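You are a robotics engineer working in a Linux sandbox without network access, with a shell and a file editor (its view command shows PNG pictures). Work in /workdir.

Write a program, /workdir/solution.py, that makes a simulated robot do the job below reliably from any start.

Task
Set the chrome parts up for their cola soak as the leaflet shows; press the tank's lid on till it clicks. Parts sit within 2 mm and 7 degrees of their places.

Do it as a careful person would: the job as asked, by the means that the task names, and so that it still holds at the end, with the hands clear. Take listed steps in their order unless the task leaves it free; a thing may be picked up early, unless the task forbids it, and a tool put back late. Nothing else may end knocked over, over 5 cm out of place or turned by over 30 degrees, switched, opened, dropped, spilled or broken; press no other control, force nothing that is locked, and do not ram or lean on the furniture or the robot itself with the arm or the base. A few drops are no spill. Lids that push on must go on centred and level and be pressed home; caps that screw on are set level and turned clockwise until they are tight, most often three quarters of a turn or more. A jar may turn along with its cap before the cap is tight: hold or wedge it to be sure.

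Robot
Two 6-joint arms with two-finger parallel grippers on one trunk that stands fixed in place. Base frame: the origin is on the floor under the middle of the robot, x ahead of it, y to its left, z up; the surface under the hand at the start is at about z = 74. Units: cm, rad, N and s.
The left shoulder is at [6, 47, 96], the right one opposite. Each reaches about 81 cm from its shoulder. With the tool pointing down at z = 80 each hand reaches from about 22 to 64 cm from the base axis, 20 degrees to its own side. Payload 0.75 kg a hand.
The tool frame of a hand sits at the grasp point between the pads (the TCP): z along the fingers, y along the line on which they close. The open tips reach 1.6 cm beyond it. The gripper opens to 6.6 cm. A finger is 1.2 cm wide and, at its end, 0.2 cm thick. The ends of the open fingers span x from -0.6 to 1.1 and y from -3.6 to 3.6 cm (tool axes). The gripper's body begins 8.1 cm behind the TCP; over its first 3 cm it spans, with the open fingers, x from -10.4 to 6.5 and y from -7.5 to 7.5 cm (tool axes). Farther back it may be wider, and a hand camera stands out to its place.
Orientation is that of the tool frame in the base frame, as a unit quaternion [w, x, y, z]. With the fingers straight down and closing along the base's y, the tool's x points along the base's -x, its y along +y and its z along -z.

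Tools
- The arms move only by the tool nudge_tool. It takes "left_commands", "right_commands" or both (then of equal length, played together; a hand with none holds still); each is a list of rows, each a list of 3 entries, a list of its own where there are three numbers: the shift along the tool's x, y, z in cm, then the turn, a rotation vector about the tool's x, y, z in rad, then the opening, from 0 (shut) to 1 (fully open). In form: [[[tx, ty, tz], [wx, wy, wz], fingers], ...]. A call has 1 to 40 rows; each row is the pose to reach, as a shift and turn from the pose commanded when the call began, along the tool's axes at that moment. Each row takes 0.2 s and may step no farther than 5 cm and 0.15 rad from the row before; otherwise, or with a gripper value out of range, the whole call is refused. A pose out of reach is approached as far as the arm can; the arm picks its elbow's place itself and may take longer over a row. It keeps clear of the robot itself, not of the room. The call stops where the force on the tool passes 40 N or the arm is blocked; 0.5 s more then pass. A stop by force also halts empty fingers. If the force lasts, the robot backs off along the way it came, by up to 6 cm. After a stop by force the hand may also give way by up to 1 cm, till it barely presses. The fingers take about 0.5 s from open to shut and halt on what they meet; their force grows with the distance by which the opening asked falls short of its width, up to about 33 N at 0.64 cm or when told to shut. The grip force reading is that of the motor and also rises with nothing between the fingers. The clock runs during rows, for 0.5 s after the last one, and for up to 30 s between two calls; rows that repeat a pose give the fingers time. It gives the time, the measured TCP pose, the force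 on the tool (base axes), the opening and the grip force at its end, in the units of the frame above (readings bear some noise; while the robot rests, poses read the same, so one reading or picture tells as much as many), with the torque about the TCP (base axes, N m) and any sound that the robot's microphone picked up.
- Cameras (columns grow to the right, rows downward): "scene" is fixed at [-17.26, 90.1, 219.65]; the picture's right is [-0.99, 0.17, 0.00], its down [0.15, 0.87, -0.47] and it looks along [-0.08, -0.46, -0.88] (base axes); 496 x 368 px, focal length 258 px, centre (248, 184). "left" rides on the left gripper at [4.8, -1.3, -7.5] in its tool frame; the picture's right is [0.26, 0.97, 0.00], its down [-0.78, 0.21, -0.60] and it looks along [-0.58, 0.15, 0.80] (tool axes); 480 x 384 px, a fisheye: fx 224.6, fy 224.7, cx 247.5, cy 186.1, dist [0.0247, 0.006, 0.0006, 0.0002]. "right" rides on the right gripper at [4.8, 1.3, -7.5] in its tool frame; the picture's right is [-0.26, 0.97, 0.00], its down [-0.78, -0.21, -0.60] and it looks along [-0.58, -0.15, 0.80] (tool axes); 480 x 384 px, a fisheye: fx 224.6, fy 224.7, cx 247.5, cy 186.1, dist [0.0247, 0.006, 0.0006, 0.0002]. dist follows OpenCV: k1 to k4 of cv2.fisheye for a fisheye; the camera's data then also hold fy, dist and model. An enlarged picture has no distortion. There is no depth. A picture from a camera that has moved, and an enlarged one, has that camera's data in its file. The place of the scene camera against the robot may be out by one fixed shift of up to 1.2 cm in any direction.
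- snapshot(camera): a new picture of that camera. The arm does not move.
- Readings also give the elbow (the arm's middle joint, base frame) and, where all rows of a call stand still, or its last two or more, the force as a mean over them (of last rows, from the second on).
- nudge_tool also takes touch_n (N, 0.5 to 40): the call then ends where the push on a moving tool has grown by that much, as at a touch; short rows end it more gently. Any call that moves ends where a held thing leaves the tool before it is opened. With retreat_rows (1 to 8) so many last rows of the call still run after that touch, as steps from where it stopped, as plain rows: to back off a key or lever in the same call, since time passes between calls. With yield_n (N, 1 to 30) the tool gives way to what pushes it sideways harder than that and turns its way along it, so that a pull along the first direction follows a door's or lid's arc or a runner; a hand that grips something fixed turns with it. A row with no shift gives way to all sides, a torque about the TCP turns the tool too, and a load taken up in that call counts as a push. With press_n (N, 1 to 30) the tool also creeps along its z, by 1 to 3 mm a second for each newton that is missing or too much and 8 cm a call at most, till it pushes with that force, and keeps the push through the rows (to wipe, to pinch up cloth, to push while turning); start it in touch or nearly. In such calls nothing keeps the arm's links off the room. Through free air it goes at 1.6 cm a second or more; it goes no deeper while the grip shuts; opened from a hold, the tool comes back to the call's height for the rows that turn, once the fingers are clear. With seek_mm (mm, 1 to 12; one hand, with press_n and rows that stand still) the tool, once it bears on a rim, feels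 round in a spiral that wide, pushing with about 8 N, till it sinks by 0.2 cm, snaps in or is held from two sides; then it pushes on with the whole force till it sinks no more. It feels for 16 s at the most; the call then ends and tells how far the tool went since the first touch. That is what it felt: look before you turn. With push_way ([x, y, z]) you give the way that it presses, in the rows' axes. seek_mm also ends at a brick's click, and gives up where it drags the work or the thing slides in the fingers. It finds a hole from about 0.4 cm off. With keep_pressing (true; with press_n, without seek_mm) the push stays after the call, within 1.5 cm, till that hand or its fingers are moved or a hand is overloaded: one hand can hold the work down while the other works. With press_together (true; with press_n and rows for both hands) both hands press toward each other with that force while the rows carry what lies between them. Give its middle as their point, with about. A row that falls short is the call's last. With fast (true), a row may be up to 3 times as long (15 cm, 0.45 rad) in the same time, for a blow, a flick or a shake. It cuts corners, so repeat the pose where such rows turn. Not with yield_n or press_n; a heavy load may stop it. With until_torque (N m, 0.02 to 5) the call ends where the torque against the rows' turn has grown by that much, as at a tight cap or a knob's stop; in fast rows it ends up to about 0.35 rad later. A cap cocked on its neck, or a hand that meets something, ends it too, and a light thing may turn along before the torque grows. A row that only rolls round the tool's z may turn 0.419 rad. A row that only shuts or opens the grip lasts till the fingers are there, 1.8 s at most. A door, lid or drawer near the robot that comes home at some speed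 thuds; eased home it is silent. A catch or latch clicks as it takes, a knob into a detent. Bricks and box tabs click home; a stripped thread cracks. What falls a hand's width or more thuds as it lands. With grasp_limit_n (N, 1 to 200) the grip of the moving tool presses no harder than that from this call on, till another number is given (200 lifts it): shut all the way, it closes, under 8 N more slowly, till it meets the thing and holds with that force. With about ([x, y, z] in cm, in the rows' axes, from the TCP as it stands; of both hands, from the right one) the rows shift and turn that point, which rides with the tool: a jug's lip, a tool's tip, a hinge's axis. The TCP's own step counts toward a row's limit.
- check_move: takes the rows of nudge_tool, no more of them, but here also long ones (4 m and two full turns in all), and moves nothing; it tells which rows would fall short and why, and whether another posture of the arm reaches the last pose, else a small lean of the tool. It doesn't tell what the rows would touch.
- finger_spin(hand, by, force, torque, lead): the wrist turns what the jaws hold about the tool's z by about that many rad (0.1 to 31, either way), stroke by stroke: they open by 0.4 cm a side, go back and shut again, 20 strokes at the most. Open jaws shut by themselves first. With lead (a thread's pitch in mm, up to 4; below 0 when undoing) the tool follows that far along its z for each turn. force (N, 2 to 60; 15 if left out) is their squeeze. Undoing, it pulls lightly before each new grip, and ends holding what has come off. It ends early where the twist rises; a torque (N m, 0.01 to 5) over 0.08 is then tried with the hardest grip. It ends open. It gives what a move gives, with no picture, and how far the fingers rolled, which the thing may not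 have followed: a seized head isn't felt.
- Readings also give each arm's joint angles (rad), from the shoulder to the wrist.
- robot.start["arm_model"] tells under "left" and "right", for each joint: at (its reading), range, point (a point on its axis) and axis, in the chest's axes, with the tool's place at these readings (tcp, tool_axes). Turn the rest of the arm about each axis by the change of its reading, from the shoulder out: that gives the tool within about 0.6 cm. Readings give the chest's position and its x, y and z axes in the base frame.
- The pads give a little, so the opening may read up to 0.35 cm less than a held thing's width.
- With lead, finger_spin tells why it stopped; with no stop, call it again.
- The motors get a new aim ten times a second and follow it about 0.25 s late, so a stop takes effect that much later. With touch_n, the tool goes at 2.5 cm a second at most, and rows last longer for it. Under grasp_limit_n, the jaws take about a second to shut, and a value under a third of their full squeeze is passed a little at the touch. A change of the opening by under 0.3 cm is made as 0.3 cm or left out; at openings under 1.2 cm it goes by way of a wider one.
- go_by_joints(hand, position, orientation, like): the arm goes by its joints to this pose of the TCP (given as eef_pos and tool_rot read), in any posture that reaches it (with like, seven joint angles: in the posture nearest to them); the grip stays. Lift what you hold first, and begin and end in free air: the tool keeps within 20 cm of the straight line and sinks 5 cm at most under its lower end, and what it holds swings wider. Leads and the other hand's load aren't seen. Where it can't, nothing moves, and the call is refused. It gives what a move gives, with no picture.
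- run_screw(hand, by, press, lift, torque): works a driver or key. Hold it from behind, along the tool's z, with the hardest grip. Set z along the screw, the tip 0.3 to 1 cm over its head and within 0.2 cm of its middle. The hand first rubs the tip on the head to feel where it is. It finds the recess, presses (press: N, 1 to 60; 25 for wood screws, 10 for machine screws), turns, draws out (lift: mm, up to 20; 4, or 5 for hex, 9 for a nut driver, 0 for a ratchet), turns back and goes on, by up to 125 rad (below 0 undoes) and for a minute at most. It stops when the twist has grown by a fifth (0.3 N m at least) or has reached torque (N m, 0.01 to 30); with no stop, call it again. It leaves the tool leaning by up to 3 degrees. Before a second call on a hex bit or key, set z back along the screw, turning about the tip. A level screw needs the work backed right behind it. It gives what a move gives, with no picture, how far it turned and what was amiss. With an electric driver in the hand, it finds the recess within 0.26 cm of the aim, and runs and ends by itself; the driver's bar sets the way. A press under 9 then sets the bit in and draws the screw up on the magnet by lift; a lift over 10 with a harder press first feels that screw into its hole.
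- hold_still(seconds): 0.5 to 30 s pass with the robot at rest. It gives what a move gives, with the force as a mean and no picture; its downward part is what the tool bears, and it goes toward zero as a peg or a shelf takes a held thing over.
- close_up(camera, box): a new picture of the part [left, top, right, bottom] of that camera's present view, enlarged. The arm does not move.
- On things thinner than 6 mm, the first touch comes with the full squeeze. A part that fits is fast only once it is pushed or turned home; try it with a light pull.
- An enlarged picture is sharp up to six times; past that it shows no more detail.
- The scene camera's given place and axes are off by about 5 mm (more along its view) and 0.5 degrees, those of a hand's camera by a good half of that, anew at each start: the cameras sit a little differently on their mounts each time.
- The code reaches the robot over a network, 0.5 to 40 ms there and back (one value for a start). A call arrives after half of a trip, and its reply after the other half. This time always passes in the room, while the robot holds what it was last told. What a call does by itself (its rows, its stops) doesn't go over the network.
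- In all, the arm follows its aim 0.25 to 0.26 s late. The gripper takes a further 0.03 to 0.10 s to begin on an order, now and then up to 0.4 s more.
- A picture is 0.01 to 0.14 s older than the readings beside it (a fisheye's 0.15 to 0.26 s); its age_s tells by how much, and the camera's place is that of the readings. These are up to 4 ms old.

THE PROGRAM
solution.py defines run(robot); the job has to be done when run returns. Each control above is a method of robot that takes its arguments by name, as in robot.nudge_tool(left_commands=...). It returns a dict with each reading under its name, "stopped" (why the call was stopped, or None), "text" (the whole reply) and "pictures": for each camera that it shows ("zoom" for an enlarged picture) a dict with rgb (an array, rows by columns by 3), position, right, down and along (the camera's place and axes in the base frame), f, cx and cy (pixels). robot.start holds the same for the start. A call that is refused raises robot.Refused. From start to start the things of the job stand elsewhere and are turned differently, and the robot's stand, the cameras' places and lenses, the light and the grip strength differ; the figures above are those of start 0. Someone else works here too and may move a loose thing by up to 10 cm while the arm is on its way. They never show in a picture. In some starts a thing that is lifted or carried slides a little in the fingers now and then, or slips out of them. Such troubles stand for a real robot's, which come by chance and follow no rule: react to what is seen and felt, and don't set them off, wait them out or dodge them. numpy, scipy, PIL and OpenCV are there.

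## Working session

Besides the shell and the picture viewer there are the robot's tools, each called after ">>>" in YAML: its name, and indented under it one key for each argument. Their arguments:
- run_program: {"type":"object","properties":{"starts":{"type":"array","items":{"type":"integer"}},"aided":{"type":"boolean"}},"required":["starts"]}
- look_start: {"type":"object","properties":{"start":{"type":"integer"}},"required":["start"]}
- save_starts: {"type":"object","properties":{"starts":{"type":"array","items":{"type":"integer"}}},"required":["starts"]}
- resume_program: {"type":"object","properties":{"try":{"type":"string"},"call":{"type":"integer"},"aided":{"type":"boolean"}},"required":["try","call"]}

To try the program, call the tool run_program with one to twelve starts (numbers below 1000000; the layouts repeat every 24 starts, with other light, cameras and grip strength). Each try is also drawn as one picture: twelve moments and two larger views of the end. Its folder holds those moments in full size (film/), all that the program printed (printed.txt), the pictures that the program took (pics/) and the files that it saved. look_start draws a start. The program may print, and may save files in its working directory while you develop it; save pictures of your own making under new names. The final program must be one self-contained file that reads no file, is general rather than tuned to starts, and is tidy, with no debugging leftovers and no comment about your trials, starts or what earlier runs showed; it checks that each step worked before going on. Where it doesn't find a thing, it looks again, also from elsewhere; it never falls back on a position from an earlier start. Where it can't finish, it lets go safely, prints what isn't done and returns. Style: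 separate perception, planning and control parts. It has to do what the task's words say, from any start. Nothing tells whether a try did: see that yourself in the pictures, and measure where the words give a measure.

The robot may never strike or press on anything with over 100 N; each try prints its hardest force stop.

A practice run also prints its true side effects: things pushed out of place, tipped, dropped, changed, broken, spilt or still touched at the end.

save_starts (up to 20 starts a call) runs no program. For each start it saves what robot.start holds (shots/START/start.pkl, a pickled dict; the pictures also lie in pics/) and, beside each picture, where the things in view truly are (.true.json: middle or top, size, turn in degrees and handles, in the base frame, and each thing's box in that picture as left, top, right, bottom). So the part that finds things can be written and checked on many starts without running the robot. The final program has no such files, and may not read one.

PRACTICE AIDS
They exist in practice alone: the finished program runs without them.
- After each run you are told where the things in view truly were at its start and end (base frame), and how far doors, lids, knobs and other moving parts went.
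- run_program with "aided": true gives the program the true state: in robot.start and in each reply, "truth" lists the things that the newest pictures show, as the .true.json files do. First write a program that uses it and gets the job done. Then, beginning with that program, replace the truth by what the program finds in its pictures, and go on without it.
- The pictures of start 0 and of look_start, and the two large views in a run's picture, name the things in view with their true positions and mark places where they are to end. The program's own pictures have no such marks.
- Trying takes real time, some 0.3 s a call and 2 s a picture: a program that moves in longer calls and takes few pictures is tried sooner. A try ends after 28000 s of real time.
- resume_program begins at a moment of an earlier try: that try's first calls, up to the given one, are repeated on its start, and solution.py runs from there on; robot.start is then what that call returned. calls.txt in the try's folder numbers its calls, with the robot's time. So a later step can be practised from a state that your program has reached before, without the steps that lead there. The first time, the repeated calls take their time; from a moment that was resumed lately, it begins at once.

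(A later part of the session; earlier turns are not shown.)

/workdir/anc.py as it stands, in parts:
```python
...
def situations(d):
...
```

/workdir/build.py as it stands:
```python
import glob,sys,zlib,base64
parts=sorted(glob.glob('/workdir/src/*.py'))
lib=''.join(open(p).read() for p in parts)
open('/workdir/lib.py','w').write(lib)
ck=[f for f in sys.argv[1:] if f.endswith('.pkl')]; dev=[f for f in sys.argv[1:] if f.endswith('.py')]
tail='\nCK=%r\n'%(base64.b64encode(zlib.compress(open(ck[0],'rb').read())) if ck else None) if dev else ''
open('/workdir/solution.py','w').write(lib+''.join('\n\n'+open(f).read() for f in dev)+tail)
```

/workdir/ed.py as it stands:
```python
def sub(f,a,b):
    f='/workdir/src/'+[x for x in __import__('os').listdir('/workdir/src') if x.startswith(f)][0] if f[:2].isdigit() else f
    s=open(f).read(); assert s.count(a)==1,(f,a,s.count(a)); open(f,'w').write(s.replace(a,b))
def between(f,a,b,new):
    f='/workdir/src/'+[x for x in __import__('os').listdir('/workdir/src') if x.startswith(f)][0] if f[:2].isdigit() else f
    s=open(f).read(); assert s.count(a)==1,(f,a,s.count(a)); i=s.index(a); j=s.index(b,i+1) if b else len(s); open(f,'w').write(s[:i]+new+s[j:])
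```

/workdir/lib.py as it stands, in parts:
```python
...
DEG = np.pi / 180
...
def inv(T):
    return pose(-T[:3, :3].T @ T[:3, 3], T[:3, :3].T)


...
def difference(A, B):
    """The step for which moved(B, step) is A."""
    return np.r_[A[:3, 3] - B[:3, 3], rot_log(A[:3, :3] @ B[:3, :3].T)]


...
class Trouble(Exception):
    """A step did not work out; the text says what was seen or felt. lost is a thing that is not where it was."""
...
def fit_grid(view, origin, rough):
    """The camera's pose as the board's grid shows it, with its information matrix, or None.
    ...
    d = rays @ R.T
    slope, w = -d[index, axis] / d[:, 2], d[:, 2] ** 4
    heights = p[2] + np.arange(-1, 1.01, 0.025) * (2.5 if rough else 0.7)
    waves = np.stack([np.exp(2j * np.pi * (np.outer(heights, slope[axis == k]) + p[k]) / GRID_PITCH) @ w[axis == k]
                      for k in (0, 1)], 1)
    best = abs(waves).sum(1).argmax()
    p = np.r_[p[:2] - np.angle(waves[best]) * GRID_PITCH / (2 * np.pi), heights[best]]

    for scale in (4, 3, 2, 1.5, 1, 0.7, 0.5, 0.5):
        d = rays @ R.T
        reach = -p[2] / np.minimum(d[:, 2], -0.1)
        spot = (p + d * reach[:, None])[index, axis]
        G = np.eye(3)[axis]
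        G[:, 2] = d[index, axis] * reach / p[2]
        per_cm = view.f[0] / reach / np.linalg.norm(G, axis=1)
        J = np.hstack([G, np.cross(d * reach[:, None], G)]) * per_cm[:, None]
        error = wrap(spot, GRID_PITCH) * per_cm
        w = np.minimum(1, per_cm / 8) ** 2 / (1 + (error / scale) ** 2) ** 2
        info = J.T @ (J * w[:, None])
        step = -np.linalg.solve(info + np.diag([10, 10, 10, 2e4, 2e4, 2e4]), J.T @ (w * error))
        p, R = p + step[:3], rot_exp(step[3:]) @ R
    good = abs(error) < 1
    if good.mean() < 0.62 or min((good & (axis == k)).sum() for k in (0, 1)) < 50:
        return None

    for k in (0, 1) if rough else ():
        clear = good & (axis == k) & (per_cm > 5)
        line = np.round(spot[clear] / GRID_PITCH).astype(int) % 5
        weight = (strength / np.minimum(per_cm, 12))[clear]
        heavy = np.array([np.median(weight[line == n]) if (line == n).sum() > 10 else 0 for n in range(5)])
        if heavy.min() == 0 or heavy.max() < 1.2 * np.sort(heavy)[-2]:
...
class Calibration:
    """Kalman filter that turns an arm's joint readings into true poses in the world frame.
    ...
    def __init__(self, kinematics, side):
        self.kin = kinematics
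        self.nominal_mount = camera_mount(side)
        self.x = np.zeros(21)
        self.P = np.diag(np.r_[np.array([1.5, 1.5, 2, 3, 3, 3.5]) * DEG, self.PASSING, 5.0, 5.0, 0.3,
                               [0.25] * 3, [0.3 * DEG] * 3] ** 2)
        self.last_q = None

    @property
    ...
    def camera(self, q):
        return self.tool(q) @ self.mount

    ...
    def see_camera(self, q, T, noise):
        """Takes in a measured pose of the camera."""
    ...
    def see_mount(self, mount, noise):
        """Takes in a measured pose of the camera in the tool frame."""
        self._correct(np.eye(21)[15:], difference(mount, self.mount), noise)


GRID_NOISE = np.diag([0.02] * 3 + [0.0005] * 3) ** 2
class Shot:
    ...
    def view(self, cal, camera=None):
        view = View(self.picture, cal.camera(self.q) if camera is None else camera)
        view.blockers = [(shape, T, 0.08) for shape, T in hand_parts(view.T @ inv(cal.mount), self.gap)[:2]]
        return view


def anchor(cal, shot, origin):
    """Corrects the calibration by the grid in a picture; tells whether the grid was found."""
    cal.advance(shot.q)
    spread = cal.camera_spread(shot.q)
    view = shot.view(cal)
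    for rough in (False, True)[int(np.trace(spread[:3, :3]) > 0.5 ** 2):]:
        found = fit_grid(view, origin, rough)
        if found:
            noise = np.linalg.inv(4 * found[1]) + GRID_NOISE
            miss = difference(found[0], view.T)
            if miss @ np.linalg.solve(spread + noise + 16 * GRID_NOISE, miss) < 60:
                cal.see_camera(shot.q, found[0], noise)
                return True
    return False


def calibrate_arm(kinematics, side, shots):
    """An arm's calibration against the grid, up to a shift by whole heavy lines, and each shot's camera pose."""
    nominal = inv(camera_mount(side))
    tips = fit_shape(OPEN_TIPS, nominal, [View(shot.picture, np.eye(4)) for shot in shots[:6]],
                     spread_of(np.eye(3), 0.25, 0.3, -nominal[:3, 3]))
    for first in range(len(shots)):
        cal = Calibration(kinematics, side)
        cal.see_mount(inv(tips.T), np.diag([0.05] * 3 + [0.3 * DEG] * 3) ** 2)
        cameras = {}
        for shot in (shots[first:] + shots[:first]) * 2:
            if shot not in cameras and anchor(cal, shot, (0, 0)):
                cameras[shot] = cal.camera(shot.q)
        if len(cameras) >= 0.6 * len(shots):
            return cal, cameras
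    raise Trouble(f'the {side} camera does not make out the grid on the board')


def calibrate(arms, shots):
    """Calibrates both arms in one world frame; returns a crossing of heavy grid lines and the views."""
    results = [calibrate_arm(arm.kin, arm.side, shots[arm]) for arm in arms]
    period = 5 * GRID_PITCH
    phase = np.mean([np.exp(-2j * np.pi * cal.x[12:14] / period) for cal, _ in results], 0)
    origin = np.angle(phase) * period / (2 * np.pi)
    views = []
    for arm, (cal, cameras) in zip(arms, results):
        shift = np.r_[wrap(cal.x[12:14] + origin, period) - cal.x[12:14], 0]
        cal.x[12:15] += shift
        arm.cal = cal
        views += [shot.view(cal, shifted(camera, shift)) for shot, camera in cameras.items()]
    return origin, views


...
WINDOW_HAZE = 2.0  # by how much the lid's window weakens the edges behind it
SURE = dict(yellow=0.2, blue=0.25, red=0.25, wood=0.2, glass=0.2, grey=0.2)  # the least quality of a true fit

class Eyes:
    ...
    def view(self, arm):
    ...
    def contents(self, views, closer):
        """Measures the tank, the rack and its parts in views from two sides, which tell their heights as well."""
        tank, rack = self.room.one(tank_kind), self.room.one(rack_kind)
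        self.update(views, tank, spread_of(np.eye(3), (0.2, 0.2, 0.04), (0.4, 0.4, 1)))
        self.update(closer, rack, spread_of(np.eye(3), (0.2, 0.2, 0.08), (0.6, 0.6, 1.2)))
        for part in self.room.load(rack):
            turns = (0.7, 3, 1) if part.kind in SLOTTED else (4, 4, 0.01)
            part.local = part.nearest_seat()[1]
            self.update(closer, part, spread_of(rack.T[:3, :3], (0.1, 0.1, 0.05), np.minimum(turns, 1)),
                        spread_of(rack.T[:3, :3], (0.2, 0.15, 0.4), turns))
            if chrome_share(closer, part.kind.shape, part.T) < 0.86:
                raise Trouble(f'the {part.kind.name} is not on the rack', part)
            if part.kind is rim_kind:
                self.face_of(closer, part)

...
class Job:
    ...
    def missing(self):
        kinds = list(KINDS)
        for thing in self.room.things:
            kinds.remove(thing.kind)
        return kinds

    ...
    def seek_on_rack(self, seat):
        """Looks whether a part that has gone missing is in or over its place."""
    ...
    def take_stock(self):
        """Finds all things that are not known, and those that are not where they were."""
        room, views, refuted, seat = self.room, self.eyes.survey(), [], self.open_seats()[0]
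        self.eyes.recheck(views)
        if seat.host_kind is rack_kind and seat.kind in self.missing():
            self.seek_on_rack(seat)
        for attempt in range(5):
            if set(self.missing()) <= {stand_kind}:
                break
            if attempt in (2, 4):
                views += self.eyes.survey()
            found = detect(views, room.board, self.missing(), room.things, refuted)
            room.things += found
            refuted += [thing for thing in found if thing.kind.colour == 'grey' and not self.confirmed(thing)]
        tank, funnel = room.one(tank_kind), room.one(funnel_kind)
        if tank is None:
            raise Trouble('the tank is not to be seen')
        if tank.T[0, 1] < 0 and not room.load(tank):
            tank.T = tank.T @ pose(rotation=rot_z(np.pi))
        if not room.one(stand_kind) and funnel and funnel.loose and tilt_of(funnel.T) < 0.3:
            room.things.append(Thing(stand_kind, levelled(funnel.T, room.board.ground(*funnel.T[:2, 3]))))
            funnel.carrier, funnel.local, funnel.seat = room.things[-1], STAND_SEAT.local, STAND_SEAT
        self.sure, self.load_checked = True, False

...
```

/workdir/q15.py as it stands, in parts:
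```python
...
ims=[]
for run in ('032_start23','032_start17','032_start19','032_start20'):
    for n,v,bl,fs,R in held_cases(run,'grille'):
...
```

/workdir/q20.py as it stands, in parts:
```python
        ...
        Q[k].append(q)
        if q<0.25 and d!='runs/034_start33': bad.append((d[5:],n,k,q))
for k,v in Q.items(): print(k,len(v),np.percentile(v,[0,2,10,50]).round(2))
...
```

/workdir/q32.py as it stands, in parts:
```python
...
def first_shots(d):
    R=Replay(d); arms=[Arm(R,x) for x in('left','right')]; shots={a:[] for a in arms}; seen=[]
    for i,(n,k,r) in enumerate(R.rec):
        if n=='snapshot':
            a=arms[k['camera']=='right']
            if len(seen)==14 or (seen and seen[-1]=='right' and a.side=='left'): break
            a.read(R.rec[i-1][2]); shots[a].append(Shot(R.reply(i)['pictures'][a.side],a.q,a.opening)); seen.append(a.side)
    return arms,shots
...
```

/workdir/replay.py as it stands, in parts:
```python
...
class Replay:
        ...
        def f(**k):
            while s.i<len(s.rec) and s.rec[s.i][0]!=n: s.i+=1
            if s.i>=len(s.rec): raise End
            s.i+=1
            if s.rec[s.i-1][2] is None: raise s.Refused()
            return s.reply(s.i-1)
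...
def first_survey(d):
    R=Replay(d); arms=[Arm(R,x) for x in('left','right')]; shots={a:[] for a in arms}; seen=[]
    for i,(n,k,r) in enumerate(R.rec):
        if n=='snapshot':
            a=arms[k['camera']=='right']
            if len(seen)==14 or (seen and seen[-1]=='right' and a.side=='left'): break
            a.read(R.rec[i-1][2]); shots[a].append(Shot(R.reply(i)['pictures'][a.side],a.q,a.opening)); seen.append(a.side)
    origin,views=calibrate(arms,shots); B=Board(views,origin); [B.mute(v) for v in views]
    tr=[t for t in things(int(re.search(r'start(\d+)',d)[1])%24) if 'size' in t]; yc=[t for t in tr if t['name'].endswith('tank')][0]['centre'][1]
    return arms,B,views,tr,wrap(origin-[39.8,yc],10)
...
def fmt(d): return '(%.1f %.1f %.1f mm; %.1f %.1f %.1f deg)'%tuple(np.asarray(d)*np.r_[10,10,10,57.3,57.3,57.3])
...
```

```bash
cd /workdir && cat > q34.py <<'E'
from anc import *
import inspect
src=inspect.getsource(lib.fit_grid).replace("    if good.mean() < 0.62","    STAT.append((len(good),good.mean(),(abs(error)<0.4).mean(),(good&(axis==0)).sum(),(good&(axis==1)).sum()))\n    if good.mean() < 0.62")
lib.STAT=STAT=[]; exec(src,vars(lib))
import collections
want=collections.defaultdict(list)
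for d,i in [('034_start29',248),('034_start29',500),('032_start20',244),('034_start32',117),('034_start33',936),('034_start26',211),('034_start26',319),('034_start33',673),('034_start32',353),('034_start25',249),('034_start25',210),('034_start25',417),('034_start33',228),('032_start20',466)]: want[d].append(i)
al=[]
for d in want:
  for i,arm,shot,origin in situations('runs/'+d):
    v=shot.view(arm.cal); T0=v.T
    if i in want[d]:
        for rough in(False,True):
            STAT.clear(); f=lib.fit_grid(v,origin,rough); print(d,i,rough,f and fmt(difference(f[0],T0)),np.round(STAT,2))
    else:
        STAT.clear(); f=lib.fit_grid(v,origin,False); al+=STAT[:1]
    anchor(arm.cal,shot,origin)
print(np.percentile(al,[1,5,20,50,90],axis=0).round(2))
E
python3 q34.py
```

```text
034_start29 248 False (-9.8 0.6 -6.3 mm; -0.8 -1.7 0.6 deg) [[1521.      0.67    0.39  492.    520.  ]]
034_start29 248 True None [[1512.      0.49    0.26  381.    354.  ]]
034_start29 500 False (-1.9 -3.1 6.7 mm; 1.8 0.3 0.8 deg) [[958.     0.86   0.6  502.   321.  ]]
034_start29 500 True None [[985.     0.86   0.6  505.   340.  ]]
032_start20 244 False (-1.7 -0.3 -2.9 mm; 0.1 -0.9 -0.0 deg) [[2001.      0.92    0.83 1109.    723.  ]]
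032_start20 244 True (-1.7 -0.3 -2.9 mm; 0.1 -0.9 -0.0 deg) [[1995.      0.91    0.83 1092.    718.  ]]
032_start20 466 False (0.1 0.2 -0.0 mm; 0.1 -0.1 0.1 deg) [[3350.      0.96    0.89 1768.   1434.  ]]
032_start20 466 True (0.5 10.9 3.8 mm; -2.6 0.0 0.1 deg) [[3526.      0.69    0.46 1274.   1167.  ]]
034_start32 117 False (4.2 -2.1 0.3 mm; 0.5 0.8 -0.0 deg) [[1914.      0.95    0.87  871.    940.  ]]
034_start32 117 True (4.2 -2.1 0.3 mm; 0.5 0.8 -0.0 deg) [[1933.      0.95    0.87  879.    949.  ]]
034_start32 353 False (2.9 -0.3 -0.3 mm; -0.5 0.8 -0.2 deg) [[2988.      0.91    0.79 1566.   1165.  ]]
034_start32 353 True (2.9 -0.3 -0.3 mm; -0.5 0.8 -0.2 deg) [[2972.      0.92    0.8  1566.   1167.  ]]
034_start33 228 False (1.5 1.9 -0.7 mm; 0.1 0.1 0.1 deg) [[786.     0.89   0.79 456.   242.  ]]
034_start33 228 True (-6.8 18.0 20.4 mm; -3.8 2.2 -3.4 deg) [[838.     0.68   0.41 463.   105.  ]]
034_start33 673 False (2.2 -4.9 3.4 mm; 0.4 1.1 0.4 deg) [[694.     0.89   0.77 263.   355.  ]]
034_start33 673 True None [[832.     0.61   0.37 229.   277.  ]]
034_start33 936 False (3.1 -7.6 2.3 mm; 1.1 1.3 0.5 deg) [[812.     0.77   0.5  258.   368.  ]]
034_start33 936 True None [[924.     0.55   0.28 236.   274.  ]]
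034_start26 211 False (2.7 0.5 -1.3 mm; -1.4 -0.3 -0.4 deg) [[2987.      0.88    0.77 1423.   1205.  ]]
034_start26 211 True (2.7 0.5 -1.3 mm; -1.4 -0.3 -0.4 deg) [[3023.      0.88    0.78 1427.   1237.  ]]
034_start26 319 False (3.6 -0.1 0.1 mm; -0.5 0.9 -0.0 deg) [[4067.      0.89    0.77 2102.   1500.  ]]
034_start26 319 True (3.6 -0.2 0.1 mm; -0.5 0.9 -0.0 deg) [[4199.      0.88    0.76 2120.   1558.  ]]
034_start25 210 False (0.7 0.6 0.6 mm; -0.1 -0.0 0.1 deg) [[2364.      0.96    0.89 1162.   1097.  ]]
034_start25 210 True (2.6 8.9 4.4 mm; -2.2 0.5 0.2 deg) [[2521.      0.65    0.46  702.    939.  ]]
034_start25 249 False (-1.2 -0.0 -0.5 mm; 0.3 0.5 -0.4 deg) [[1820.      0.94    0.88  982.    726.  ]]
034_start25 249 True (-1.2 -0.0 -0.5 mm; 0.3 0.5 -0.4 deg) [[1851.      0.93    0.86  987.    726.  ]]
034_start25 417 False (0.8 0.6 0.3 mm; -0.0 -0.1 0.0 deg) [[2521.      0.95    0.9  1191.   1215.  ]]
034_start25 417 True (1.0 10.3 4.0 mm; -2.4 0.1 0.0 deg) [[2686.      0.76    0.56  978.   1064.  ]]
[[ 201.14    0.79    0.61  159.07    3.38]
 [ 867.9     0.84    0.7   406.6   374.8 ]
 [1680.6     0.89    0.79  794.8   746.4 ]
 [2531.      0.95    0.85 1260.   1142.5 ]
 [3849.      0.99    0.92 1850.2  1849.1 ]]
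```

```bash
cd /workdir && cat > q35.py <<'E'
from anc import *
import inspect,collections
base=inspect.getsource(lib.fit_grid).replace("    if good.mean() < 0.62","    STAT.append((abs(error)<0.4).mean())\n    if good.mean() < 0.62").replace("(4, 3, 2, 1.5, 1, 0.7, 0.5, 0.5)","SC")
lib.STAT=STAT=[]; exec(base,vars(lib))
want=collections.defaultdict(list)
for d,i in [('034_start29',248),('034_start29',500),('034_start33',936),('034_start33',673),('034_start25',210),('034_start25',417),('034_start33',228),('032_start20',466)]: want[d].append(i)
S0=(4, 3, 2, 1.5, 1, 0.7, 0.5, 0.5); lib.SC=S0
for d in want:
  for i,arm,shot,origin in situations('runs/'+d):
    v=shot.view(arm.cal); T0=v.T
    if i in want[d]:
        for rough in(False,True):
          o=[]
          for lib.SC in (S0,tuple(np.geomspace(4,0.5,24)),tuple(np.geomspace(8,0.5,24)),(6,)*10+tuple(np.geomspace(6,0.5,10))):
            STAT.clear(); f=lib.fit_grid(v,origin,rough); o.append('%.2f'%STAT[0]+(' %.0f'%(10*np.linalg.norm(difference(f[0],T0)[:3])) if f else ' -'))
          print(d,i,rough,o)
    lib.SC=S0
    anchor(arm.cal,shot,origin)
E
python3 q35.py
```

```text
034_start29 248 False ['0.39 12', '0.38 13', '0.39 13', '0.38 12']
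034_start29 248 True ['0.26 -', '0.30 -', '0.28 -', '0.27 -']
034_start29 500 False ['0.60 8', '0.62 7', '0.62 7', '0.60 8']
034_start29 500 True ['0.60 -', '0.62 -', '0.63 -', '0.60 -']
034_start33 228 False ['0.79 2', '0.79 2', '0.79 2', '0.79 2']
034_start33 228 True ['0.41 28', '0.48 -', '0.42 28', '0.36 -']
034_start33 673 False ['0.77 6', '0.80 4', '0.77 6', '0.61 15']
034_start33 673 True ['0.37 -', '0.43 -', '0.41 -', '0.37 -']
034_start33 936 False ['0.50 9', '0.42 21', '0.39 21', '0.37 20']
034_start33 936 True ['0.28 -', '0.27 -', '0.26 -', '0.23 -']
034_start25 210 False ['0.89 1', '0.89 1', '0.89 1', '0.89 1']
034_start25 210 True ['0.46 10', '0.88 1', '0.88 1', '0.88 1']
034_start25 417 False ['0.90 1', '0.90 1', '0.90 1', '0.90 1']
034_start25 417 True ['0.56 11', '0.87 1', '0.87 1', '0.87 1']
032_start20 466 False ['0.89 0', '0.89 0', '0.89 0', '0.89 0']
032_start20 466 True ['0.46 12', '0.86 0', '0.86 0', '0.86 0']
```

```bash
cd /workdir && cat > e1.py <<'E'
from ed import *
sub('30',"for scale in (4, 3, 2, 1.5, 1, 0.7, 0.5, 0.5):","for scale in np.geomspace(4, 0.5, 24):")
sub('30',"if good.mean() < 0.62 or min(","if (abs(error) < 0.4).mean() < 0.65 or min(")
sub('55',"> 0.5 ** 2):]:","> 0.8 ** 2):]:")
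sub('55',"16 * GRID_NOISE, miss) < 60:","16 * GRID_NOISE, miss) < 35:")
between('55',"    for first in range(len(shots)):","def calibrate(arms","""    trials = []
    for first in range(len(shots)):
        cal, cameras = Calibration(kinematics, side), {}
        cal.see_mount(inv(tips.T), np.diag([0.05] * 3 + [0.3 * DEG] * 3) ** 2)
        for shot in (shots[first:] + shots[:first]) * 2:
            if shot not in cameras and anchor(cal, shot, (0, 0)):
                cameras[shot] = cal.camera(shot.q)
        trials.append((len(cameras) - 0.01 * cal.surprise, cal, cameras))
    _, cal, cameras = max(trials, key=lambda trial: trial[0])
    if len(cameras) < 0.55 * len(shots):
        raise Trouble(f'the {side} camera does not make out the grid on the board')
    return cal, cameras


""")
sub('55',"""            if miss @ np.linalg.solve(spread + noise + 16 * GRID_NOISE, miss) < 35:
                cal.see_camera(shot.q, found[0], noise)
""","""            surprise = miss @ np.linalg.solve(spread + noise + 16 * GRID_NOISE, miss)
            if surprise < 35:
                cal.see_camera(shot.q, found[0], noise)
                cal.surprise += surprise
""")
sub('50',"        self.last_q = None\n","        self.last_q, self.surprise = None, 0.0\n")
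E
python3 e1.py; python3 build.py >/dev/null; cat > q36.py <<'E'
from q32 import *
import inspect
src=inspect.getsource(lib.calibrate_arm).replace("    _, cal, cameras = max(","    TR[:]=trials\n    _, cal, cameras = max("); lib.TR=TR=[]; exec(src,vars(lib))
seen=set()
for f in sorted(glob.glob('runs/*/rec.pkl'),reverse=True):
    d=f[:-8]; s=re.search(r'start(\d+)',d)[1]
    if s in seen: continue
    try: arms,shots=first_shots(d)
    except Exception as e: continue
    if [len(x) for x in shots.values()]!=[7,7]: continue
    seen.add(s); o=[]
    for a in arms:
        t=time.time()
        try: cal,c=lib.calibrate_arm(a.kin,a.side,shots[a])
        except Trouble as e: o.append('FAIL'); continue
        o.append('n%d s%.0f [%s]'%(len(c),cal.surprise,' '.join('%.1f'%t[0] for t in TR if t[0]<max(x[0] for x in TR)-0.1)))
    print(s,*o,'%.1fs'%(time.time()-t),flush=True)
E
OMP_NUM_THREADS=1 python3 q36.py
```

```text
33 n7 s6 [] n7 s5 [] 1.3s
32 n7 s5 [] n7 s4 [] 1.4s
31 n7 s4 [] n7 s7 [] 1.4s
30 n7 s6 [] n7 s4 [] 1.3s
29 n7 s5 [] n7 s6 [] 1.6s
28 n7 s2 [] n7 s2 [] 1.5s
27 n7 s6 [] n6 s1 [] 1.8s
26 n6 s2 [] n7 s5 [] 1.4s
25 n7 s6 [] n7 s4 [] 1.4s
24 n7 s7 [] n6 s5 [] 1.7s
23 n6 s4 [] n7 s6 [] 1.6s
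21 n7 s4 [] n7 s6 [] 1.5s
20 n7 s5 [] n7 s4 [] 1.7s
19 n7 s5 [] n7 s8 [] 1.4s
18 n7 s5 [] n7 s6 [] 1.5s
17 n6 s4 [] n7 s6 [] 1.5s
16 n7 s6 [] n7 s2 [] 1.6s
15 n7 s4 [] n7 s8 [] 1.4s
14 n7 s10 [] n7 s4 [] 1.5s
13 n7 s6 [] n7 s3 [] 1.7s
11 n7 s4 [] n7 s9 [] 1.4s
10 n7 s6 [] n7 s3 [] 1.5s
6 n7 s8 [] n7 s9 [] 1.3s
2 n6 s3 [] n6 s6 [] 2.4s
8 n7 s6 [] n7 s6 [] 1.5s
7 n7 s4 [] n7 s6 [] 1.4s
4 n7 s3 [] n7 s4 [] 1.2s
3 n7 s5 [] n7 s9 [] 1.3s
22 n7 s4 [] n7 s6 [] 1.2s
12 n6 s2 [] n7 s7 [] 1.5s
9 n7 s5 [] n7 s13 [] 1.2s
5 n7 s4 [] n7 s3 [] 1.5s
1 n7 s7 [] n7 s6 [] 1.3s
0 n6 s6 [] n6 s5 [] 1.6s
```

```bash
cd /workdir && cat > e2.py <<'E'
from ed import *
sub('55',"""            surprise = miss @ np.linalg.solve(spread + noise + 16 * GRID_NOISE, miss)
            if surprise < 35:
                cal.see_camera(shot.q, found[0], noise)
                cal.surprise += surprise
""","""            if miss @ np.linalg.solve(spread + noise + 16 * GRID_NOISE, miss) < 35:
                cal.see_camera(shot.q, found[0], noise)
""")
sub('55',"""        trials.append((len(cameras) - 0.01 * cal.surprise, cal, cameras))
    _, cal, cameras = max(trials, key=lambda trial: trial[0])
""","""        trials.append((cal, cameras))
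    cal, cameras = max(trials, key=lambda trial: len(trial[1]))
""")
sub('50',"        self.last_q, self.surprise = None, 0.0\n","        self.last_q = None\n")
E
python3 e2.py; python3 build.py >/dev/null; cat src/35_fit.py; sed -n 60,164p src/20_shapes.py; cat dev.py t_a.py; ls q2*.py
```

```text
# ======================================================================================
# Perception: fitting a shape to the edges in pictures
# ======================================================================================

def edge_features(view):
    """Brightness and two colour differences on a log scale, slightly blurred."""
    if view.features is None:
        r, g, b = np.moveaxis(np.log(view.rgb.astype(np.float32) + 14), 2, 0)
        view.features = cv2.GaussianBlur(np.dstack([(r + g + b) * 0.3, r - g, (b - g) * 0.7]), (0, 0), 0.8)
    return view.features


def sample(image, uv):
    uv = uv.astype(np.float32)
    flat = uv.reshape(len(uv), -1, 2)
    values = cv2.remap(image, flat[..., 0], flat[..., 1], cv2.INTER_LINEAR, borderMode=cv2.BORDER_REPLICATE)
    return values.reshape(uv.shape[:-1] + image.shape[2:])


def in_sight(view, points, blockers=()):
    """Which world points are in the picture and behind neither the fingers nor the blockers."""
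    local = apply(inv(view.T), points)
    uv = view.pixels(local)
    seen = ((uv > 3) & (uv < np.array(view.rgb.shape[1::-1]) - 4)).all(1) & (unit(local)[:, 2] > 0.5)
    for shape, T, margin in view.blockers + list(blockers):
        back = inv(T)
        seen[seen] = ~shape.hides(apply(back, points[seen]), apply(back, view.T[:3, 3]), margin)
    return seen


class Edges:
    """The picture edges that lie near a shape's visible edge points, as distances in cm across them."""

    PEAKS = 5

    def __init__(self, shape, T, views, spread, blockers):
        parts = [self._gather(shape, T, view, spread, blockers) for view in views]
        parts = [part for part in parts if part is not None]
        if not parts:
            raise Trouble('out of sight')
        self.J, self.offsets, self.strengths, self.lengths, self.grain, self.index = map(np.concatenate, zip(*parts))
        self.weights = self.lengths / 1.5

    def _gather(self, shape, T, view, spread, blockers):
        index = shape.visible(apply(inv(T), view.T[:3, 3]))
        index = index[in_sight(view, apply(T, shape.points[index]), blockers)]
        if len(index) < 5:
            return None
        points, tangents = apply(T, shape.points[index]), shape.tangents[index] @ T[:3, :3].T
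        across = np.cross(tangents, unit(points - view.T[:3, 3]))
        shortening = np.linalg.norm(across, axis=1)
        across = unit(across)
        J = np.hstack([across, np.cross(points - T[:3, 3], across)])
        uv = view.project(points)
        along = unit(view.project(points + 0.01 * tangents) - uv)
        normal = along[:, ::-1] * [1, -1]
        scale = ((view.project(points + 0.01 * across) - uv) * normal).sum(1) / 0.01
        normal, scale = normal * np.sign(scale)[:, None], abs(scale) + 1e-3
        reach = 2.8 * np.sqrt(((J @ spread) ** 2).sum(1)) * scale + 0.1 * scale + 2.5
        steps = np.arange(-np.ceil(min(reach.max(), 70)) - 2, np.ceil(min(reach.max(), 70)) + 2.1, 0.5)
        sideways = np.array([-1, 0, 1])[:, None] * np.clip(0.1 * scale, 1.2, 4)[:, None, None]
        spots = uv[:, None, None] + steps[:, None, None] * normal[:, None, None] + (sideways * along[:, None])[:, None]
        strips = sample(edge_features(view), spots)
        profile = strips.mean(2)
        rise = np.linalg.norm(profile[:, 4:] - profile[:, :-4], axis=2)
        slant = np.linalg.norm(strips[:, 2:-2, 2] - strips[:, 2:-2, 0], axis=2)
        before, here, after = rise[:, :-2], rise[:, 1:-1], rise[:, 2:]
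        where = steps[3:-3] + 0.25 * (before - after) / np.minimum(before - 2 * here + after, -1e-6)
        clean = np.maximum(here - 0.4 * slant[:, 1:-1], 0) * sample(view.heed, spots[:, 3:-3, 1])
        peak = (here > before) & (here >= after) & (abs(steps[3:-3]) < reach[:, None])
        strength = peak * clean ** 2 / (clean ** 2 + shape.contrast ** 2)
        best = np.argsort(-strength * np.exp(-(steps[3:-3] / reach[:, None]) ** 2), 1)[:, :self.PEAKS]
        return (J, np.take_along_axis(where, best, 1) / scale[:, None], np.take_along_axis(strength, best, 1),
                shape.lengths[index] * shortening, np.hypot(0.025, 0.45 / scale), index)

    def support(self, steps, blur):
        """For each step of the pose: how well each picture edge lies on its edge point."""
        miss = self.offsets - (steps @ self.J.T)[..., None]
        return self.strengths * np.exp(-0.5 * miss ** 2 / (self.grain ** 2 + blur ** 2)[:, None])

    def score(self, steps, blur):
        return self.support(steps, blur).max(-1) @ self.weights

    def climb(self, z, spread, pull, blurs):
        """Improves a step, spread @ z, against a unit normal prior on z about pull."""
        A = self.J @ spread
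        for blur in blurs:
            share = self.support(spread @ z, blur)
            share /= share.sum(1, keepdims=True) + 0.25
            weight = self.weights / (self.grain ** 2 + blur ** 2)
            info = A.T @ (A * (weight * share.sum(1))[:, None]) + np.eye(len(z))
            z = np.linalg.solve(info, A.T @ (weight * (share * self.offsets).sum(1)) + pull)
        return z, info


def spread_of(R, shifts, turns, about=(0, 0, 0)):
    """A pose's uncertainty as columns of steps: along and about the axes R, turning about an offset point."""
    S = np.kron(np.eye(2), R) * np.r_[np.broadcast_to(shifts, 3), np.broadcast_to(turns, 3) * DEG]
    S[:3] -= np.cross(S[3:].T, about).T
    return S


class Fit:
    """A fitted pose, the share of its visible edges that the pictures confirm, and its uncertainty."""

    def __init__(self, T, quality, seen, spread):
        self.T, self.quality, self.seen, self.spread = T, quality, seen, spread


def fit_shape(shape, guess, views, spread, blockers=(), starts=4):
    """The pose near the guess at which the shape's edges lie best on those of the pictures."""
    rng = np.random.default_rng(0)
    edges = Edges(shape, guess, views, spread, blockers)
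    size = np.sqrt(((edges.J @ spread) ** 2).sum(1).mean())
    tries = np.vstack([np.zeros(6), rng.normal(size=(400, 6)) * rng.uniform(0.5, 1.4, (400, 1))])
    scores = np.concatenate([edges.score(part @ spread.T, 0.25 * size) for part in np.array_split(tries, 8)])
    blurs = size * np.array([0.3, 0.25, 0.2, 0.15, 0.12, 0.09, 0.06, 0.04])
    climbed = [edges.climb(z, spread, np.zeros(6), blurs)[0] for z in tries[np.r_[0, np.argsort(-scores)[:4 * starts]]]]
    climbed.sort(key=lambda z: 0.25 * z @ z - edges.score(spread @ z, 0.02))
    distinct = []
    for z in climbed:
        if len(distinct) < starts and all(abs(edges.J @ spread @ (z - other)).max() > 0.08 for other in distinct):
            distinct.append(z)
    results = []
    for z in distinct:
        for blurs in ((0.08, 0.06, 0.05, 0.04, 0.03), (0.03, 0.02, 0.01, 0, 0)):
            edges = Edges(shape, moved(guess, spread @ z), views, spread * 0.02 / size, blockers)
            change, info = edges.climb(np.zeros(6), spread, -z, blurs)
            z = z + change
        quality = edges.score(spread @ change, 0.02) / edges.weights.sum()
        fit = Fit(moved(guess, spread @ z), quality, edges.lengths.sum(), spread @ np.linalg.cholesky(np.linalg.inv(info)))
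        results.append((quality - 0.25 * z @ z / max(edges.weights.sum(), 8), fit))
    return max(results, key=lambda result: result[0])[1]
            faces.append(np.c_[(mixes @ corners[hull.simplices[facets]])[:, 0], normals[facets]])
            for a, neighbours in enumerate(hull.neighbors):
                for k, b in enumerate(neighbours):
                    if a < b and normals[a] @ normals[b] < 0.9999:
                        ends = corners[np.delete(hull.simplices[a], k)]
                        edges.append((*ends, normals[a], normals[b], normals[a] @ normals[b] < 0.8))
        for loop, normal in lines:
            sides = (UP, -UP) if normal is None else (normal, normal)
            edges += [(a, b, *sides, True) for a, b in zip(loop, np.roll(loop, -1, 0))][:1 if len(loop) == 2 else None]
        rows = []
        for a, b, first, second, sharp in edges:
            length = np.linalg.norm(b - a)
            count = max(1, round(length / spacing))
            rows += [np.r_[a + (b - a) * (k + 0.5) / count, unit(b - a), first, second, sharp, length / count]
                     for k in range(count) if length > 1e-3]
        rows = np.array(rows)
        self.points, self.tangents, self.first, self.second = np.split(rows[:, :12], 4, 1)
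        self.sharp, self.lengths = rows[:, 12] > 0, rows[:, 13]
        self.face_points, self.face_normals = np.split(np.vstack(faces), 2, 1)
        self.corners = np.vstack(list(solids) + [loop for loop, _ in lines])
        self.probes = np.vstack([self.points] + [corners.mean(0) for corners in solids])
        self.middle = (self.corners.max(0) + self.corners.min(0)) / 2
        self.radius = np.linalg.norm(self.corners - self.middle, axis=1).max()

    def hides(self, points, eye, margin=-0.03):
        """Which points lie behind the solids as seen from the eye, all in the shape's frame."""
        hidden = np.zeros(len(points), bool)
        for planes in self.planes:
            start = points @ planes[:, :3].T + planes[:, 3] - margin
            slope = (eye - points) @ planes[:, :3].T
            t = -start / np.where(abs(slope) < 1e-9, 1e-9, slope)
            hidden |= np.where(slope < -1e-9, t, 0).max(1) < np.where(slope < -1e-9, 1, t).min(1).clip(None, 1)
        return hidden

    def distance(self, points):
        """A lower bound of each point's distance from the solids; below zero inside them."""
        return np.min([(points @ planes[:, :3].T + planes[:, 3]).max(1) for planes in self.planes], 0)

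    def visible(self, eye):
        """Indices of the points on creases and silhouettes that the eye sees."""
        first, second = (((eye - self.points) * normal).sum(1) > 0 for normal in (self.first, self.second))
        index = np.nonzero((first != second) | (first & self.sharp))[0]
        return index[~self.hides(self.points[index], eye)]


PLATE_TOP, SLOT_TOP, PEG_TOP = 0.4, 1.03, 1.8
SLOT_DEPTH, SPOUT = SLOT_TOP - PLATE_TOP, 1.8
TANK_FLOOR, TANK_TOP, LID_SEAT, NECK_TOP = 0.5, 6.2, 5.4, 2.8
PEGS = [(-4.7, 0), (4.7, 0)]
GRILLE_SLOT, BUMPER_SLOT = (0, 3.6), (0, -3.6)

RACK = Shape([block(7.5, 5.5, 0.75, 0, PLATE_TOP),
              mirrored([(1.2, 0.5, PLATE_TOP), (1.2, 0.5, 4.1), (1.05, 0.5, 4.45), (0.7, 0.5, 4.6)], 0, 1),
              block(4.14, 0.95, 0, PLATE_TOP, SLOT_TOP, GRILLE_SLOT),
              block(5.94, 1.04, 0, PLATE_TOP, SLOT_TOP, BUMPER_SLOT)]
             + [turned((0.3, PLATE_TOP), (0.3, 1.6), (0.19, PEG_TOP), at=peg) for peg in PEGS],
             [(outline(3.88, 0.68, 0, SLOT_TOP, GRILLE_SLOT), UP), (outline(5.68, 0.78, 0, SLOT_TOP, BUMPER_SLOT), UP)]
             + [(outline(0.2, 0.7, 0, PLATE_TOP, (x, y)), UP) for x in (-6.6, -2.4, 2.4, 6.6) for y in (-1.7, 1.7)])
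RIM = Shape([turned((1.8, 0), (1.8, 1.8))], [(circle(radius, 1.8), UP) for radius in (1.615, 0.33)])
GRILLE_BLOCK = Shape([block(3.77, 0.58, 0, 0, 2.94)])
GRILLE = Shape([np.vstack([block(3.69, 0.475, 0, 0, 3), block(3.81, 0.475, 0, 0.12, 2.88),
                           block(3.69, 0.595, 0, 0.12, 2.88)])])
BUMPER = Shape([mirrored([(5.57, 0.69, 0), (5.57, 0.69, 1.34), (5.57, 0.41, 1.93)], 0, 1)]
               + [np.vstack([outline(0.4 - inset, 0.69 - inset, 0.26 - inset, z, (x, 0))
                             for inset, z in ((0, 1.2), (0, 2.37), (0.08, 2.6), (0.22, 2.7))]) for x in (-2.69, 2.69)])
LID = Shape([block(8.55, 6.55, 0.45, 0, 1.12), turned((1.5, 1.12), (1.5, 2.78))],
            [(outline(7.42, 5.42, 0, 1.12), UP), (circle(0.78, 2.78), UP)], spacing=0.4)
LID_FRAME = Shape([block(8.55, 0.56, 0, 0, 1.12, (0, y)) for y in (-5.99, 5.99)] + [turned((1.5, 1.12), (1.5, 2.78))]
                  + [block(0.56, 6.55, 0, 0, 1.12, (x, 0)) for x in (-7.99, 7.99)])
FUNNEL = Shape([turned((0.97, 2.1), (2.7, 4.0), (2.7, 5.1)), turned((0.97, 1.7), (0.97, 2.1)),
                turned((0.49, 0), (0.65, 1.7))], [(circle(2.54, 5.1), UP)])
STAND = Shape([turned((2.4, 0), (2.4, 2.0))], [(circle(0.75, 2.0), UP)])
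TANK = Shape([], [(outline(8.18, 6.18, 0.8, 6.18), None), (outline(7.86, 5.86, 0.55, 6.18), None)],
             spacing=0.4, contrast=0.06)
TANK_WALLS = Shape([block(8.2, 0.16, 0, 0, TANK_TOP, (0, y)) for y in (-6.03, 6.03)]
                   + [block(0.16, 6.2, 0, 0, TANK_TOP, (x, 0)) for x in (-8.03, 8.03)])

# The hand, in the tool frame. A finger's frame is shifted outward by half of the opening.
FINGERTIP = np.array([(-0.2, 0, 1.6), (0.8, 0, 1.6), (-0.2, 0.03, 1.6), (0.8, 0.03, 1.6),
                      (-1.87, 0.48, -3), (2.14, 0.48, -3), (-1.87, 1.61, -3), (1.88, 1.61, -3)])
OPEN_TIPS = Shape([(FINGERTIP + [0, 3.35, 0]) * [1, side, 1] for side in (1, -1)], contrast=0.3)
FINGER = Shape([np.vstack([FINGERTIP, [(x, 1.9, -3) for x in (-1.87, 1.88)], [(0.3, 0.15, 1.6)]]),
                np.vstack([block(2.0, 0.7, 0, -3, -3, (0.1, 1.2)), block(2.9, 1.0, 0, -8, -4.8, (0.05, 1.7))])],
               spacing=0.5)
WRIST = Shape([block(2.3, 7.5, 0, -10, -7.5), block(4.2, 2.4, 0, -13.5, -9, (-6.4, 0)),
               block(2.2, 2.7, 0, -10, -7.1, (4.5, 0)), block(3.6, 3.6, 0, -23, -10)], spacing=1.5)


def hand_parts(tool, gap):
    """The hand's shapes with their poses; the second finger is the mirror image of the first."""
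    return [(FINGER, tool @ pose((0, side * gap / 2, 0), np.diag([1, side, 1]))) for side in (1, -1)] + [(WRIST, tool)]


def resting(shape, rotation):
    """The pose in which a shape, turned so, stands on z = 0 with its middle over the origin."""
    return pose(-np.r_[(rotation @ shape.middle)[:2], (shape.corners @ rotation[2]).min()], rotation)


def gap_between(first, A, second, B):
    """About how far two shapes at the poses A and B are apart; below zero where they overlap."""
    apart = np.linalg.norm(apply(A, first.middle) - apply(B, second.middle)) - first.radius - second.radius
    if apart > 3:
        return apart
    return min(second.distance(apply(inv(B) @ A, first.probes)).min(),
               first.distance(apply(inv(A) @ B, second.probes)).min())
# ---- dev instrumentation
import pickle,time
np.set_printoptions(precision=2,suppress=True,linewidth=200)
LOG=open('log.txt','w'); REC=[]; CROPS=[]
_print=print
def log(*a): _print(f'[{len(REC)}]',*a,file=LOG,flush=True)
def fmt(d): return '(%.1f %.1f %.1f mm; %.1f %.1f %.1f deg)'%tuple(np.asarray(d)*np.r_[10,10,10,57.3,57.3,57.3])
class Rec:
    def __init__(s,r): s.r=r; s.start=r.start; s.Refused=r.Refused; s.truth=r.start.get('truth')
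    def __getattr__(s,n):
        def f(**k):
            try: rep=getattr(s.r,n)(**k)
            except s.r.Refused as e: log('REFUSED',n,str(e)[:200]); REC.append((n,k,None)); raise
            REC.append((n,k,{a:(b if a!='pictures' else {c:{x:y for x,y in p.items() if x!='rgb'} for c,p in b.items()}) for a,b in rep.items()}))
            if rep.get('truth'): s.truth=rep['truth']
            if rep.get('stopped'): log('STOP',n,rep['stopped'])
            for l in rep['text'].split('\n'):
                if any(w in l for w in('sound','heard','click','thud','short')): log('TEXT',l[:200])
            return rep
        return f
def overlay_(view,sh,T,blockers,text,size=300):
    uv=view.project(apply(T,sh.corners)); c=(uv.max(0)+uv.min(0))/2; half=min(np.ptp(uv,axis=0).max()*.6+4,260); z=size/(2*half); o=c-half
    im=cv2.warpAffine(view.rgb,np.array([[z,0,-o[0]*z],[0,z,-o[1]*z]]),(size,size),flags=cv2.INTER_LINEAR); im=np.ascontiguousarray((255*(im/255.)**.7).astype(np.uint8))
    i=sh.visible(apply(inv(T),view.T[:3,3])); i=i[in_sight(view,apply(T,sh.points[i]),blockers)]
    for p in (view.project(apply(T,sh.points[i]))-o)*z: cv2.circle(im,(int(p[0]+.5),int(p[1]+.5)),0,(255,0,255),-1)
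    cv2.putText(im,text,(2,12),0,.42,(0,0,0),3); cv2.putText(im,text,(2,12),0,.42,(255,255,0),1); return im
_fit=fit_shape; _efit=Eyes.fit; CUR=[None]
def fit_shape(shape,guess,views,spread,blockers=(),starts=4):
    f=_fit(shape,guess,views,spread,blockers,starts)
    if CUR[0]:
        t=f'{CUR[0]} q{f.quality:.2f}'; log('fit',t,'seen %.0f'%f.seen,fmt(difference(f.T,guess))); CROPS.append(overlay_(views[-1],shape,f.T,blockers,f'{len(REC)} {t}'))
    return f
def efit(self,views,thing,*a,**k):
    CUR[0]=thing.kind.name+(' held' if isinstance(thing.carrier,Arm) else '')
    try: return _efit(self,views,thing,*a,**k)
    finally: CUR[0]=None
Eyes.fit=efit
_anchor=anchor
def anchor(cal,shot,origin):
    b=cal.camera(shot.q); ok=_anchor(cal,shot,origin)
    if tuple(origin)!=(0,0): log('anchor',ok,fmt(difference(cal.camera(shot.q),b)))
    return ok
def traced(cls,n,show=lambda *a:''):
    g=getattr(cls,n)
    def f(self,*a,**k):
        log(n,*[getattr(getattr(x,'kind',0),'name',None) or getattr(x,'side',None) or ('%s %s %.1f tilt %.0f'%(x.arm.side,x.thing.kind.name,x.cost,180-tilt_of(x.poses[0]@x.grip.T)/DEG) if isinstance(x,Plan) else '') for x in a]); r=g(self,*a,**k); t=show(self,a,r)
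        if t: log(' ->',n,t)
        return r
    setattr(cls,n,f)
for n in('pick','move','put_away','hand_over','drag','insert','close_lid','release'): traced(Hands,n)
for n in('take_stock','bring_tank','check_load','centre_rack','make_room'): traced(Job,n)
_settle=Arm.settle
def settle(self,T,*a):
    n=len(REC); r=_settle(self,T,*a); log('settle',len(REC)-n,'%.2f'%r,fmt(difference(self.T,T))); return r
Arm.settle=settle
def finish(robot):
    pickle.dump(dict(rec=REC,start=robot.start),open('rec.pkl','wb'))
    for k in range(0,len(CROPS),24):
        c=CROPS[k:k+24]; c=c+[0*c[0]]*(-len(c)%6); cv2.imwrite(f'fits{k//24}.jpg',np.vstack([np.hstack(c[i:i+6]) for i in range(0,len(c),6)])[...,::-1])
_sink=Arm.sink
def sink(self,T,*a,**k):
    self.trace=T; r=_sink(self,T,*a,**k); self.trace=None; log('sunk %.2f'%(self.T[2,3]-T[2,3]),' | '.join(TR)); TR.clear(); return r
Arm.sink=sink; Arm.trace=None; TR=[]
_step=Arm.step
def step(self,goal,way,push=None):
    r=_step(self,goal,way,push)
    if self.trace is None and push is not None and way.any(): log('pushed',fmt(difference(self.T,self.cal.tool(goal))),'at',self.T[:3,3],self.force)
    if self.trace is not None: TR.append('%.1f %.1f %.1f'%tuple(10*difference(self.T,self.trace)[:3])+(' p%.1f F%.0f'%(push,self.force[2]) if push else ''))
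    return r
Arm.step=step
import io,base64,zlib
def _named(): return {('SEATS',i):s for i,s in enumerate(SEATS)}|{'STAND_SEAT':STAND_SEAT}|{k:v for k,v in globals().items() if isinstance(v,(Kind,Shape)) or (isinstance(v,type) and v.__module__==Kind.__module__)}
def checkpoint(state,robot):
    ids={id(v):k for k,v in _named().items()}; ids[id(robot)]='robot'
    class P(pickle.Pickler):
        def persistent_id(s,o): return ids.get(id(o))
    b=io.BytesIO(); P(b).dump((len(REC),{k:v for k,v in robot.start.items()},state)); open(f'ck{len(REC)}.pkl','wb').write(b.getvalue()); log('CHECKPOINT')
def restore(robot):
    names=_named()|{'robot':robot}
    class U(pickle.Unpickler):
        def persistent_load(s,k): return names[k]
    n,start,state=U(io.BytesIO(zlib.decompress(base64.b64decode(CK)))).load(); robot.start=start; REC.extend([('',{},None)]*n)
    S={s.name:s for s in SEATS+[STAND_SEAT]}
    for a in state.arms: a.__dict__.setdefault('heard','')
    state.__dict__.setdefault('bias',np.zeros(3))
    for t in state.room.things:
        t.seat=t.seat and S[t.seat.name]; t.__dict__.setdefault('detours',0); t.__dict__.setdefault('seatings',int(bool(t.seat))); t.__dict__.setdefault('gripped',t.local)
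    if getattr(state,'held',0): state.held=(*state.held[:2],S[state.held[2].name])
    return state
_ph=Hands.press_home
def press_home(self,arm,lid):
    arm.trace=self.room.one(tank_kind).T@pose((0,0,LID_SEAT))@inv(lid.local); arm.trace=pose(arm.T[:3,3]-lid.T[:3,3]+apply(self.room.one(tank_kind).T,(0,0,LID_SEAT)))
    try: return _ph(self,arm,lid)
    finally: arm.trace=None; log('pressed',' | '.join(TR)); TR.clear()
Hands.press_home=press_home
FITS=[]
_fit2=fit_shape
def fit_shape(shape,guess,views,spread,blockers=(),starts=4):
    f=_fit2(shape,guess,views,spread,blockers,starts)
    if CUR[0]:
        nm={id(v):k for k,v in globals().items() if isinstance(v,Shape)}; v=views[0]
        FITS.append(dict(n=len(REC),name=CUR[0],guess=guess,spread=spread,T=f.T,q=f.quality,cam=v.T,zoom=v.dist is None,blockers=[(nm[id(s)],T,m) for s,T,m in list(blockers)+v.blockers]))
    return f
_finish=finish
def finish(robot):
    pickle.dump(FITS,open('fits.pkl','wb')); _finish(robot)
_ns=Job.next_step
def next_step(self):
    if getattr(self,'held',None): h,self.held=self.held,None; _sh(self,*h)
    else:
        try: _ns(self)
        except Exception as e:
            import traceback; log('TROUBLE',repr(e) if isinstance(e,Trouble) else traceback.format_exc()); raise
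    log('STATE',' '.join('%s(%.2f %.2f %.2f %.0f/%.0f)'%(t.kind.name[-3:],*t.local[:3,3],yaw_of(t.local)/DEG,tilt_of(t.local)/DEG) for t in self.room.things if t.seat or self.station is None)); checkpoint(self,self.eyes.robot)
Job.next_step=next_step
_sh=Job.seat_held
def seat_held(self,*h):
    self.held=h; checkpoint(self,self.eyes.robot); self.held=None; _sh(self,*h)
Job.seat_held=seat_held
_ts=Job.take_stock
def take_stock(self):
    checkpoint(self,self.eyes.robot); _ts(self); log('STOCK',' '.join('%s(%.1f %.1f %.1f %.0f/%.0f)'%(t.kind.name[-3:],*t.middle,yaw_of(t.T)/DEG,tilt_of(t.T)/DEG) for t in self.room.things))
Job.take_stock=take_stock
_ho=Thing.height_over
def height_over(self,T):
    h=_ho(self,T); log('height',self.kind.name,'%.2f'%h,fmt(difference(self.T,T))); return h
Thing.height_over=height_over
def run(robot):
    robot=Rec(robot)
    try: (restore(robot) if CK else Job(robot)).run()
    finally: finish(robot)
q2.py
q20.py
q21.py
q22.py
q23.py
q24.py
q25.py
```

```bash
cd /workdir && cat > e3.py <<'E'
from ed import *
sub('75',"glass=0.2, grey=0.2)","glass=0.2, grey=0.13)")
sub('75',"part.T) < 0.86:","part.T) < 0.65:")
sub('90',"""        if seat.host_kind is rack_kind and seat.kind in self.missing():
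            self.seek_on_rack(seat)
        for attempt in range(5):
""","""        for attempt in range(5):
            if attempt == 3 and seat.host_kind is rack_kind and seat.kind in self.missing():
                self.seek_on_rack(seat)
""")
E
python3 e3.py; python3 build.py dev.py t_a.py; grep -h "TROUBLE\|STOP" runs/03[0-4]*/log.txt | cut -c1-150 | sed 's/^\[[0-9]*\] //' | sort | uniq -c | sort -rn | head -30
```

```text
     10 TROUBLE Trouble('the bumper does not show where it should be')
     10 TROUBLE Trouble('no hand can bring the bumper to its place')
      9 TROUBLE Trouble('the rack does not show where it should be')
      6 TROUBLE Trouble('the bumper is not on the rack')
      5 TROUBLE Trouble('the tank does not show where it should be')
      3 TROUBLE Trouble('the rim is not on the rack')
      3 TROUBLE Trouble('the grille is not on the rack')
      2 TROUBLE Trouble('the rim does not go into its place')
      1 TROUBLE Trouble('the rim does not show where it should be')
      1 TROUBLE Trouble('the rack is not quite where it was')
      1 TROUBLE Trouble('the lid is not quite where it was')
      1 TROUBLE Trouble('the lid does not show where it should be')
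      1 TROUBLE Trouble('the left arm was stopped on its way: stopped in row 13 (left hand): the held thing left the tool; the commanded pose is now the
      1 TROUBLE Trouble('the fingers stand at 0.0 cm and do not hold the rim')
      1 TROUBLE Trouble('the fingers stand at 0.0 cm and do not hold the rack')
      1 TROUBLE Trouble('the fingers stand at 0.0 cm and do not hold the bumper')
      1 TROUBLE Trouble('the fingers did not get round the tank')
      1 TROUBLE Trouble('the fingers did not get round the rim')
      1 TROUBLE Trouble('the fingers did not get round the bumper')
      1 STOP nudge_tool stopped in row 15 (right hand): the force on the tool passed its limit at 40 N (the readings are from after the stop); the comm
      1 STOP nudge_tool stopped in row 13 (left hand): the held thing left the tool; the commanded pose is now the measured one
```

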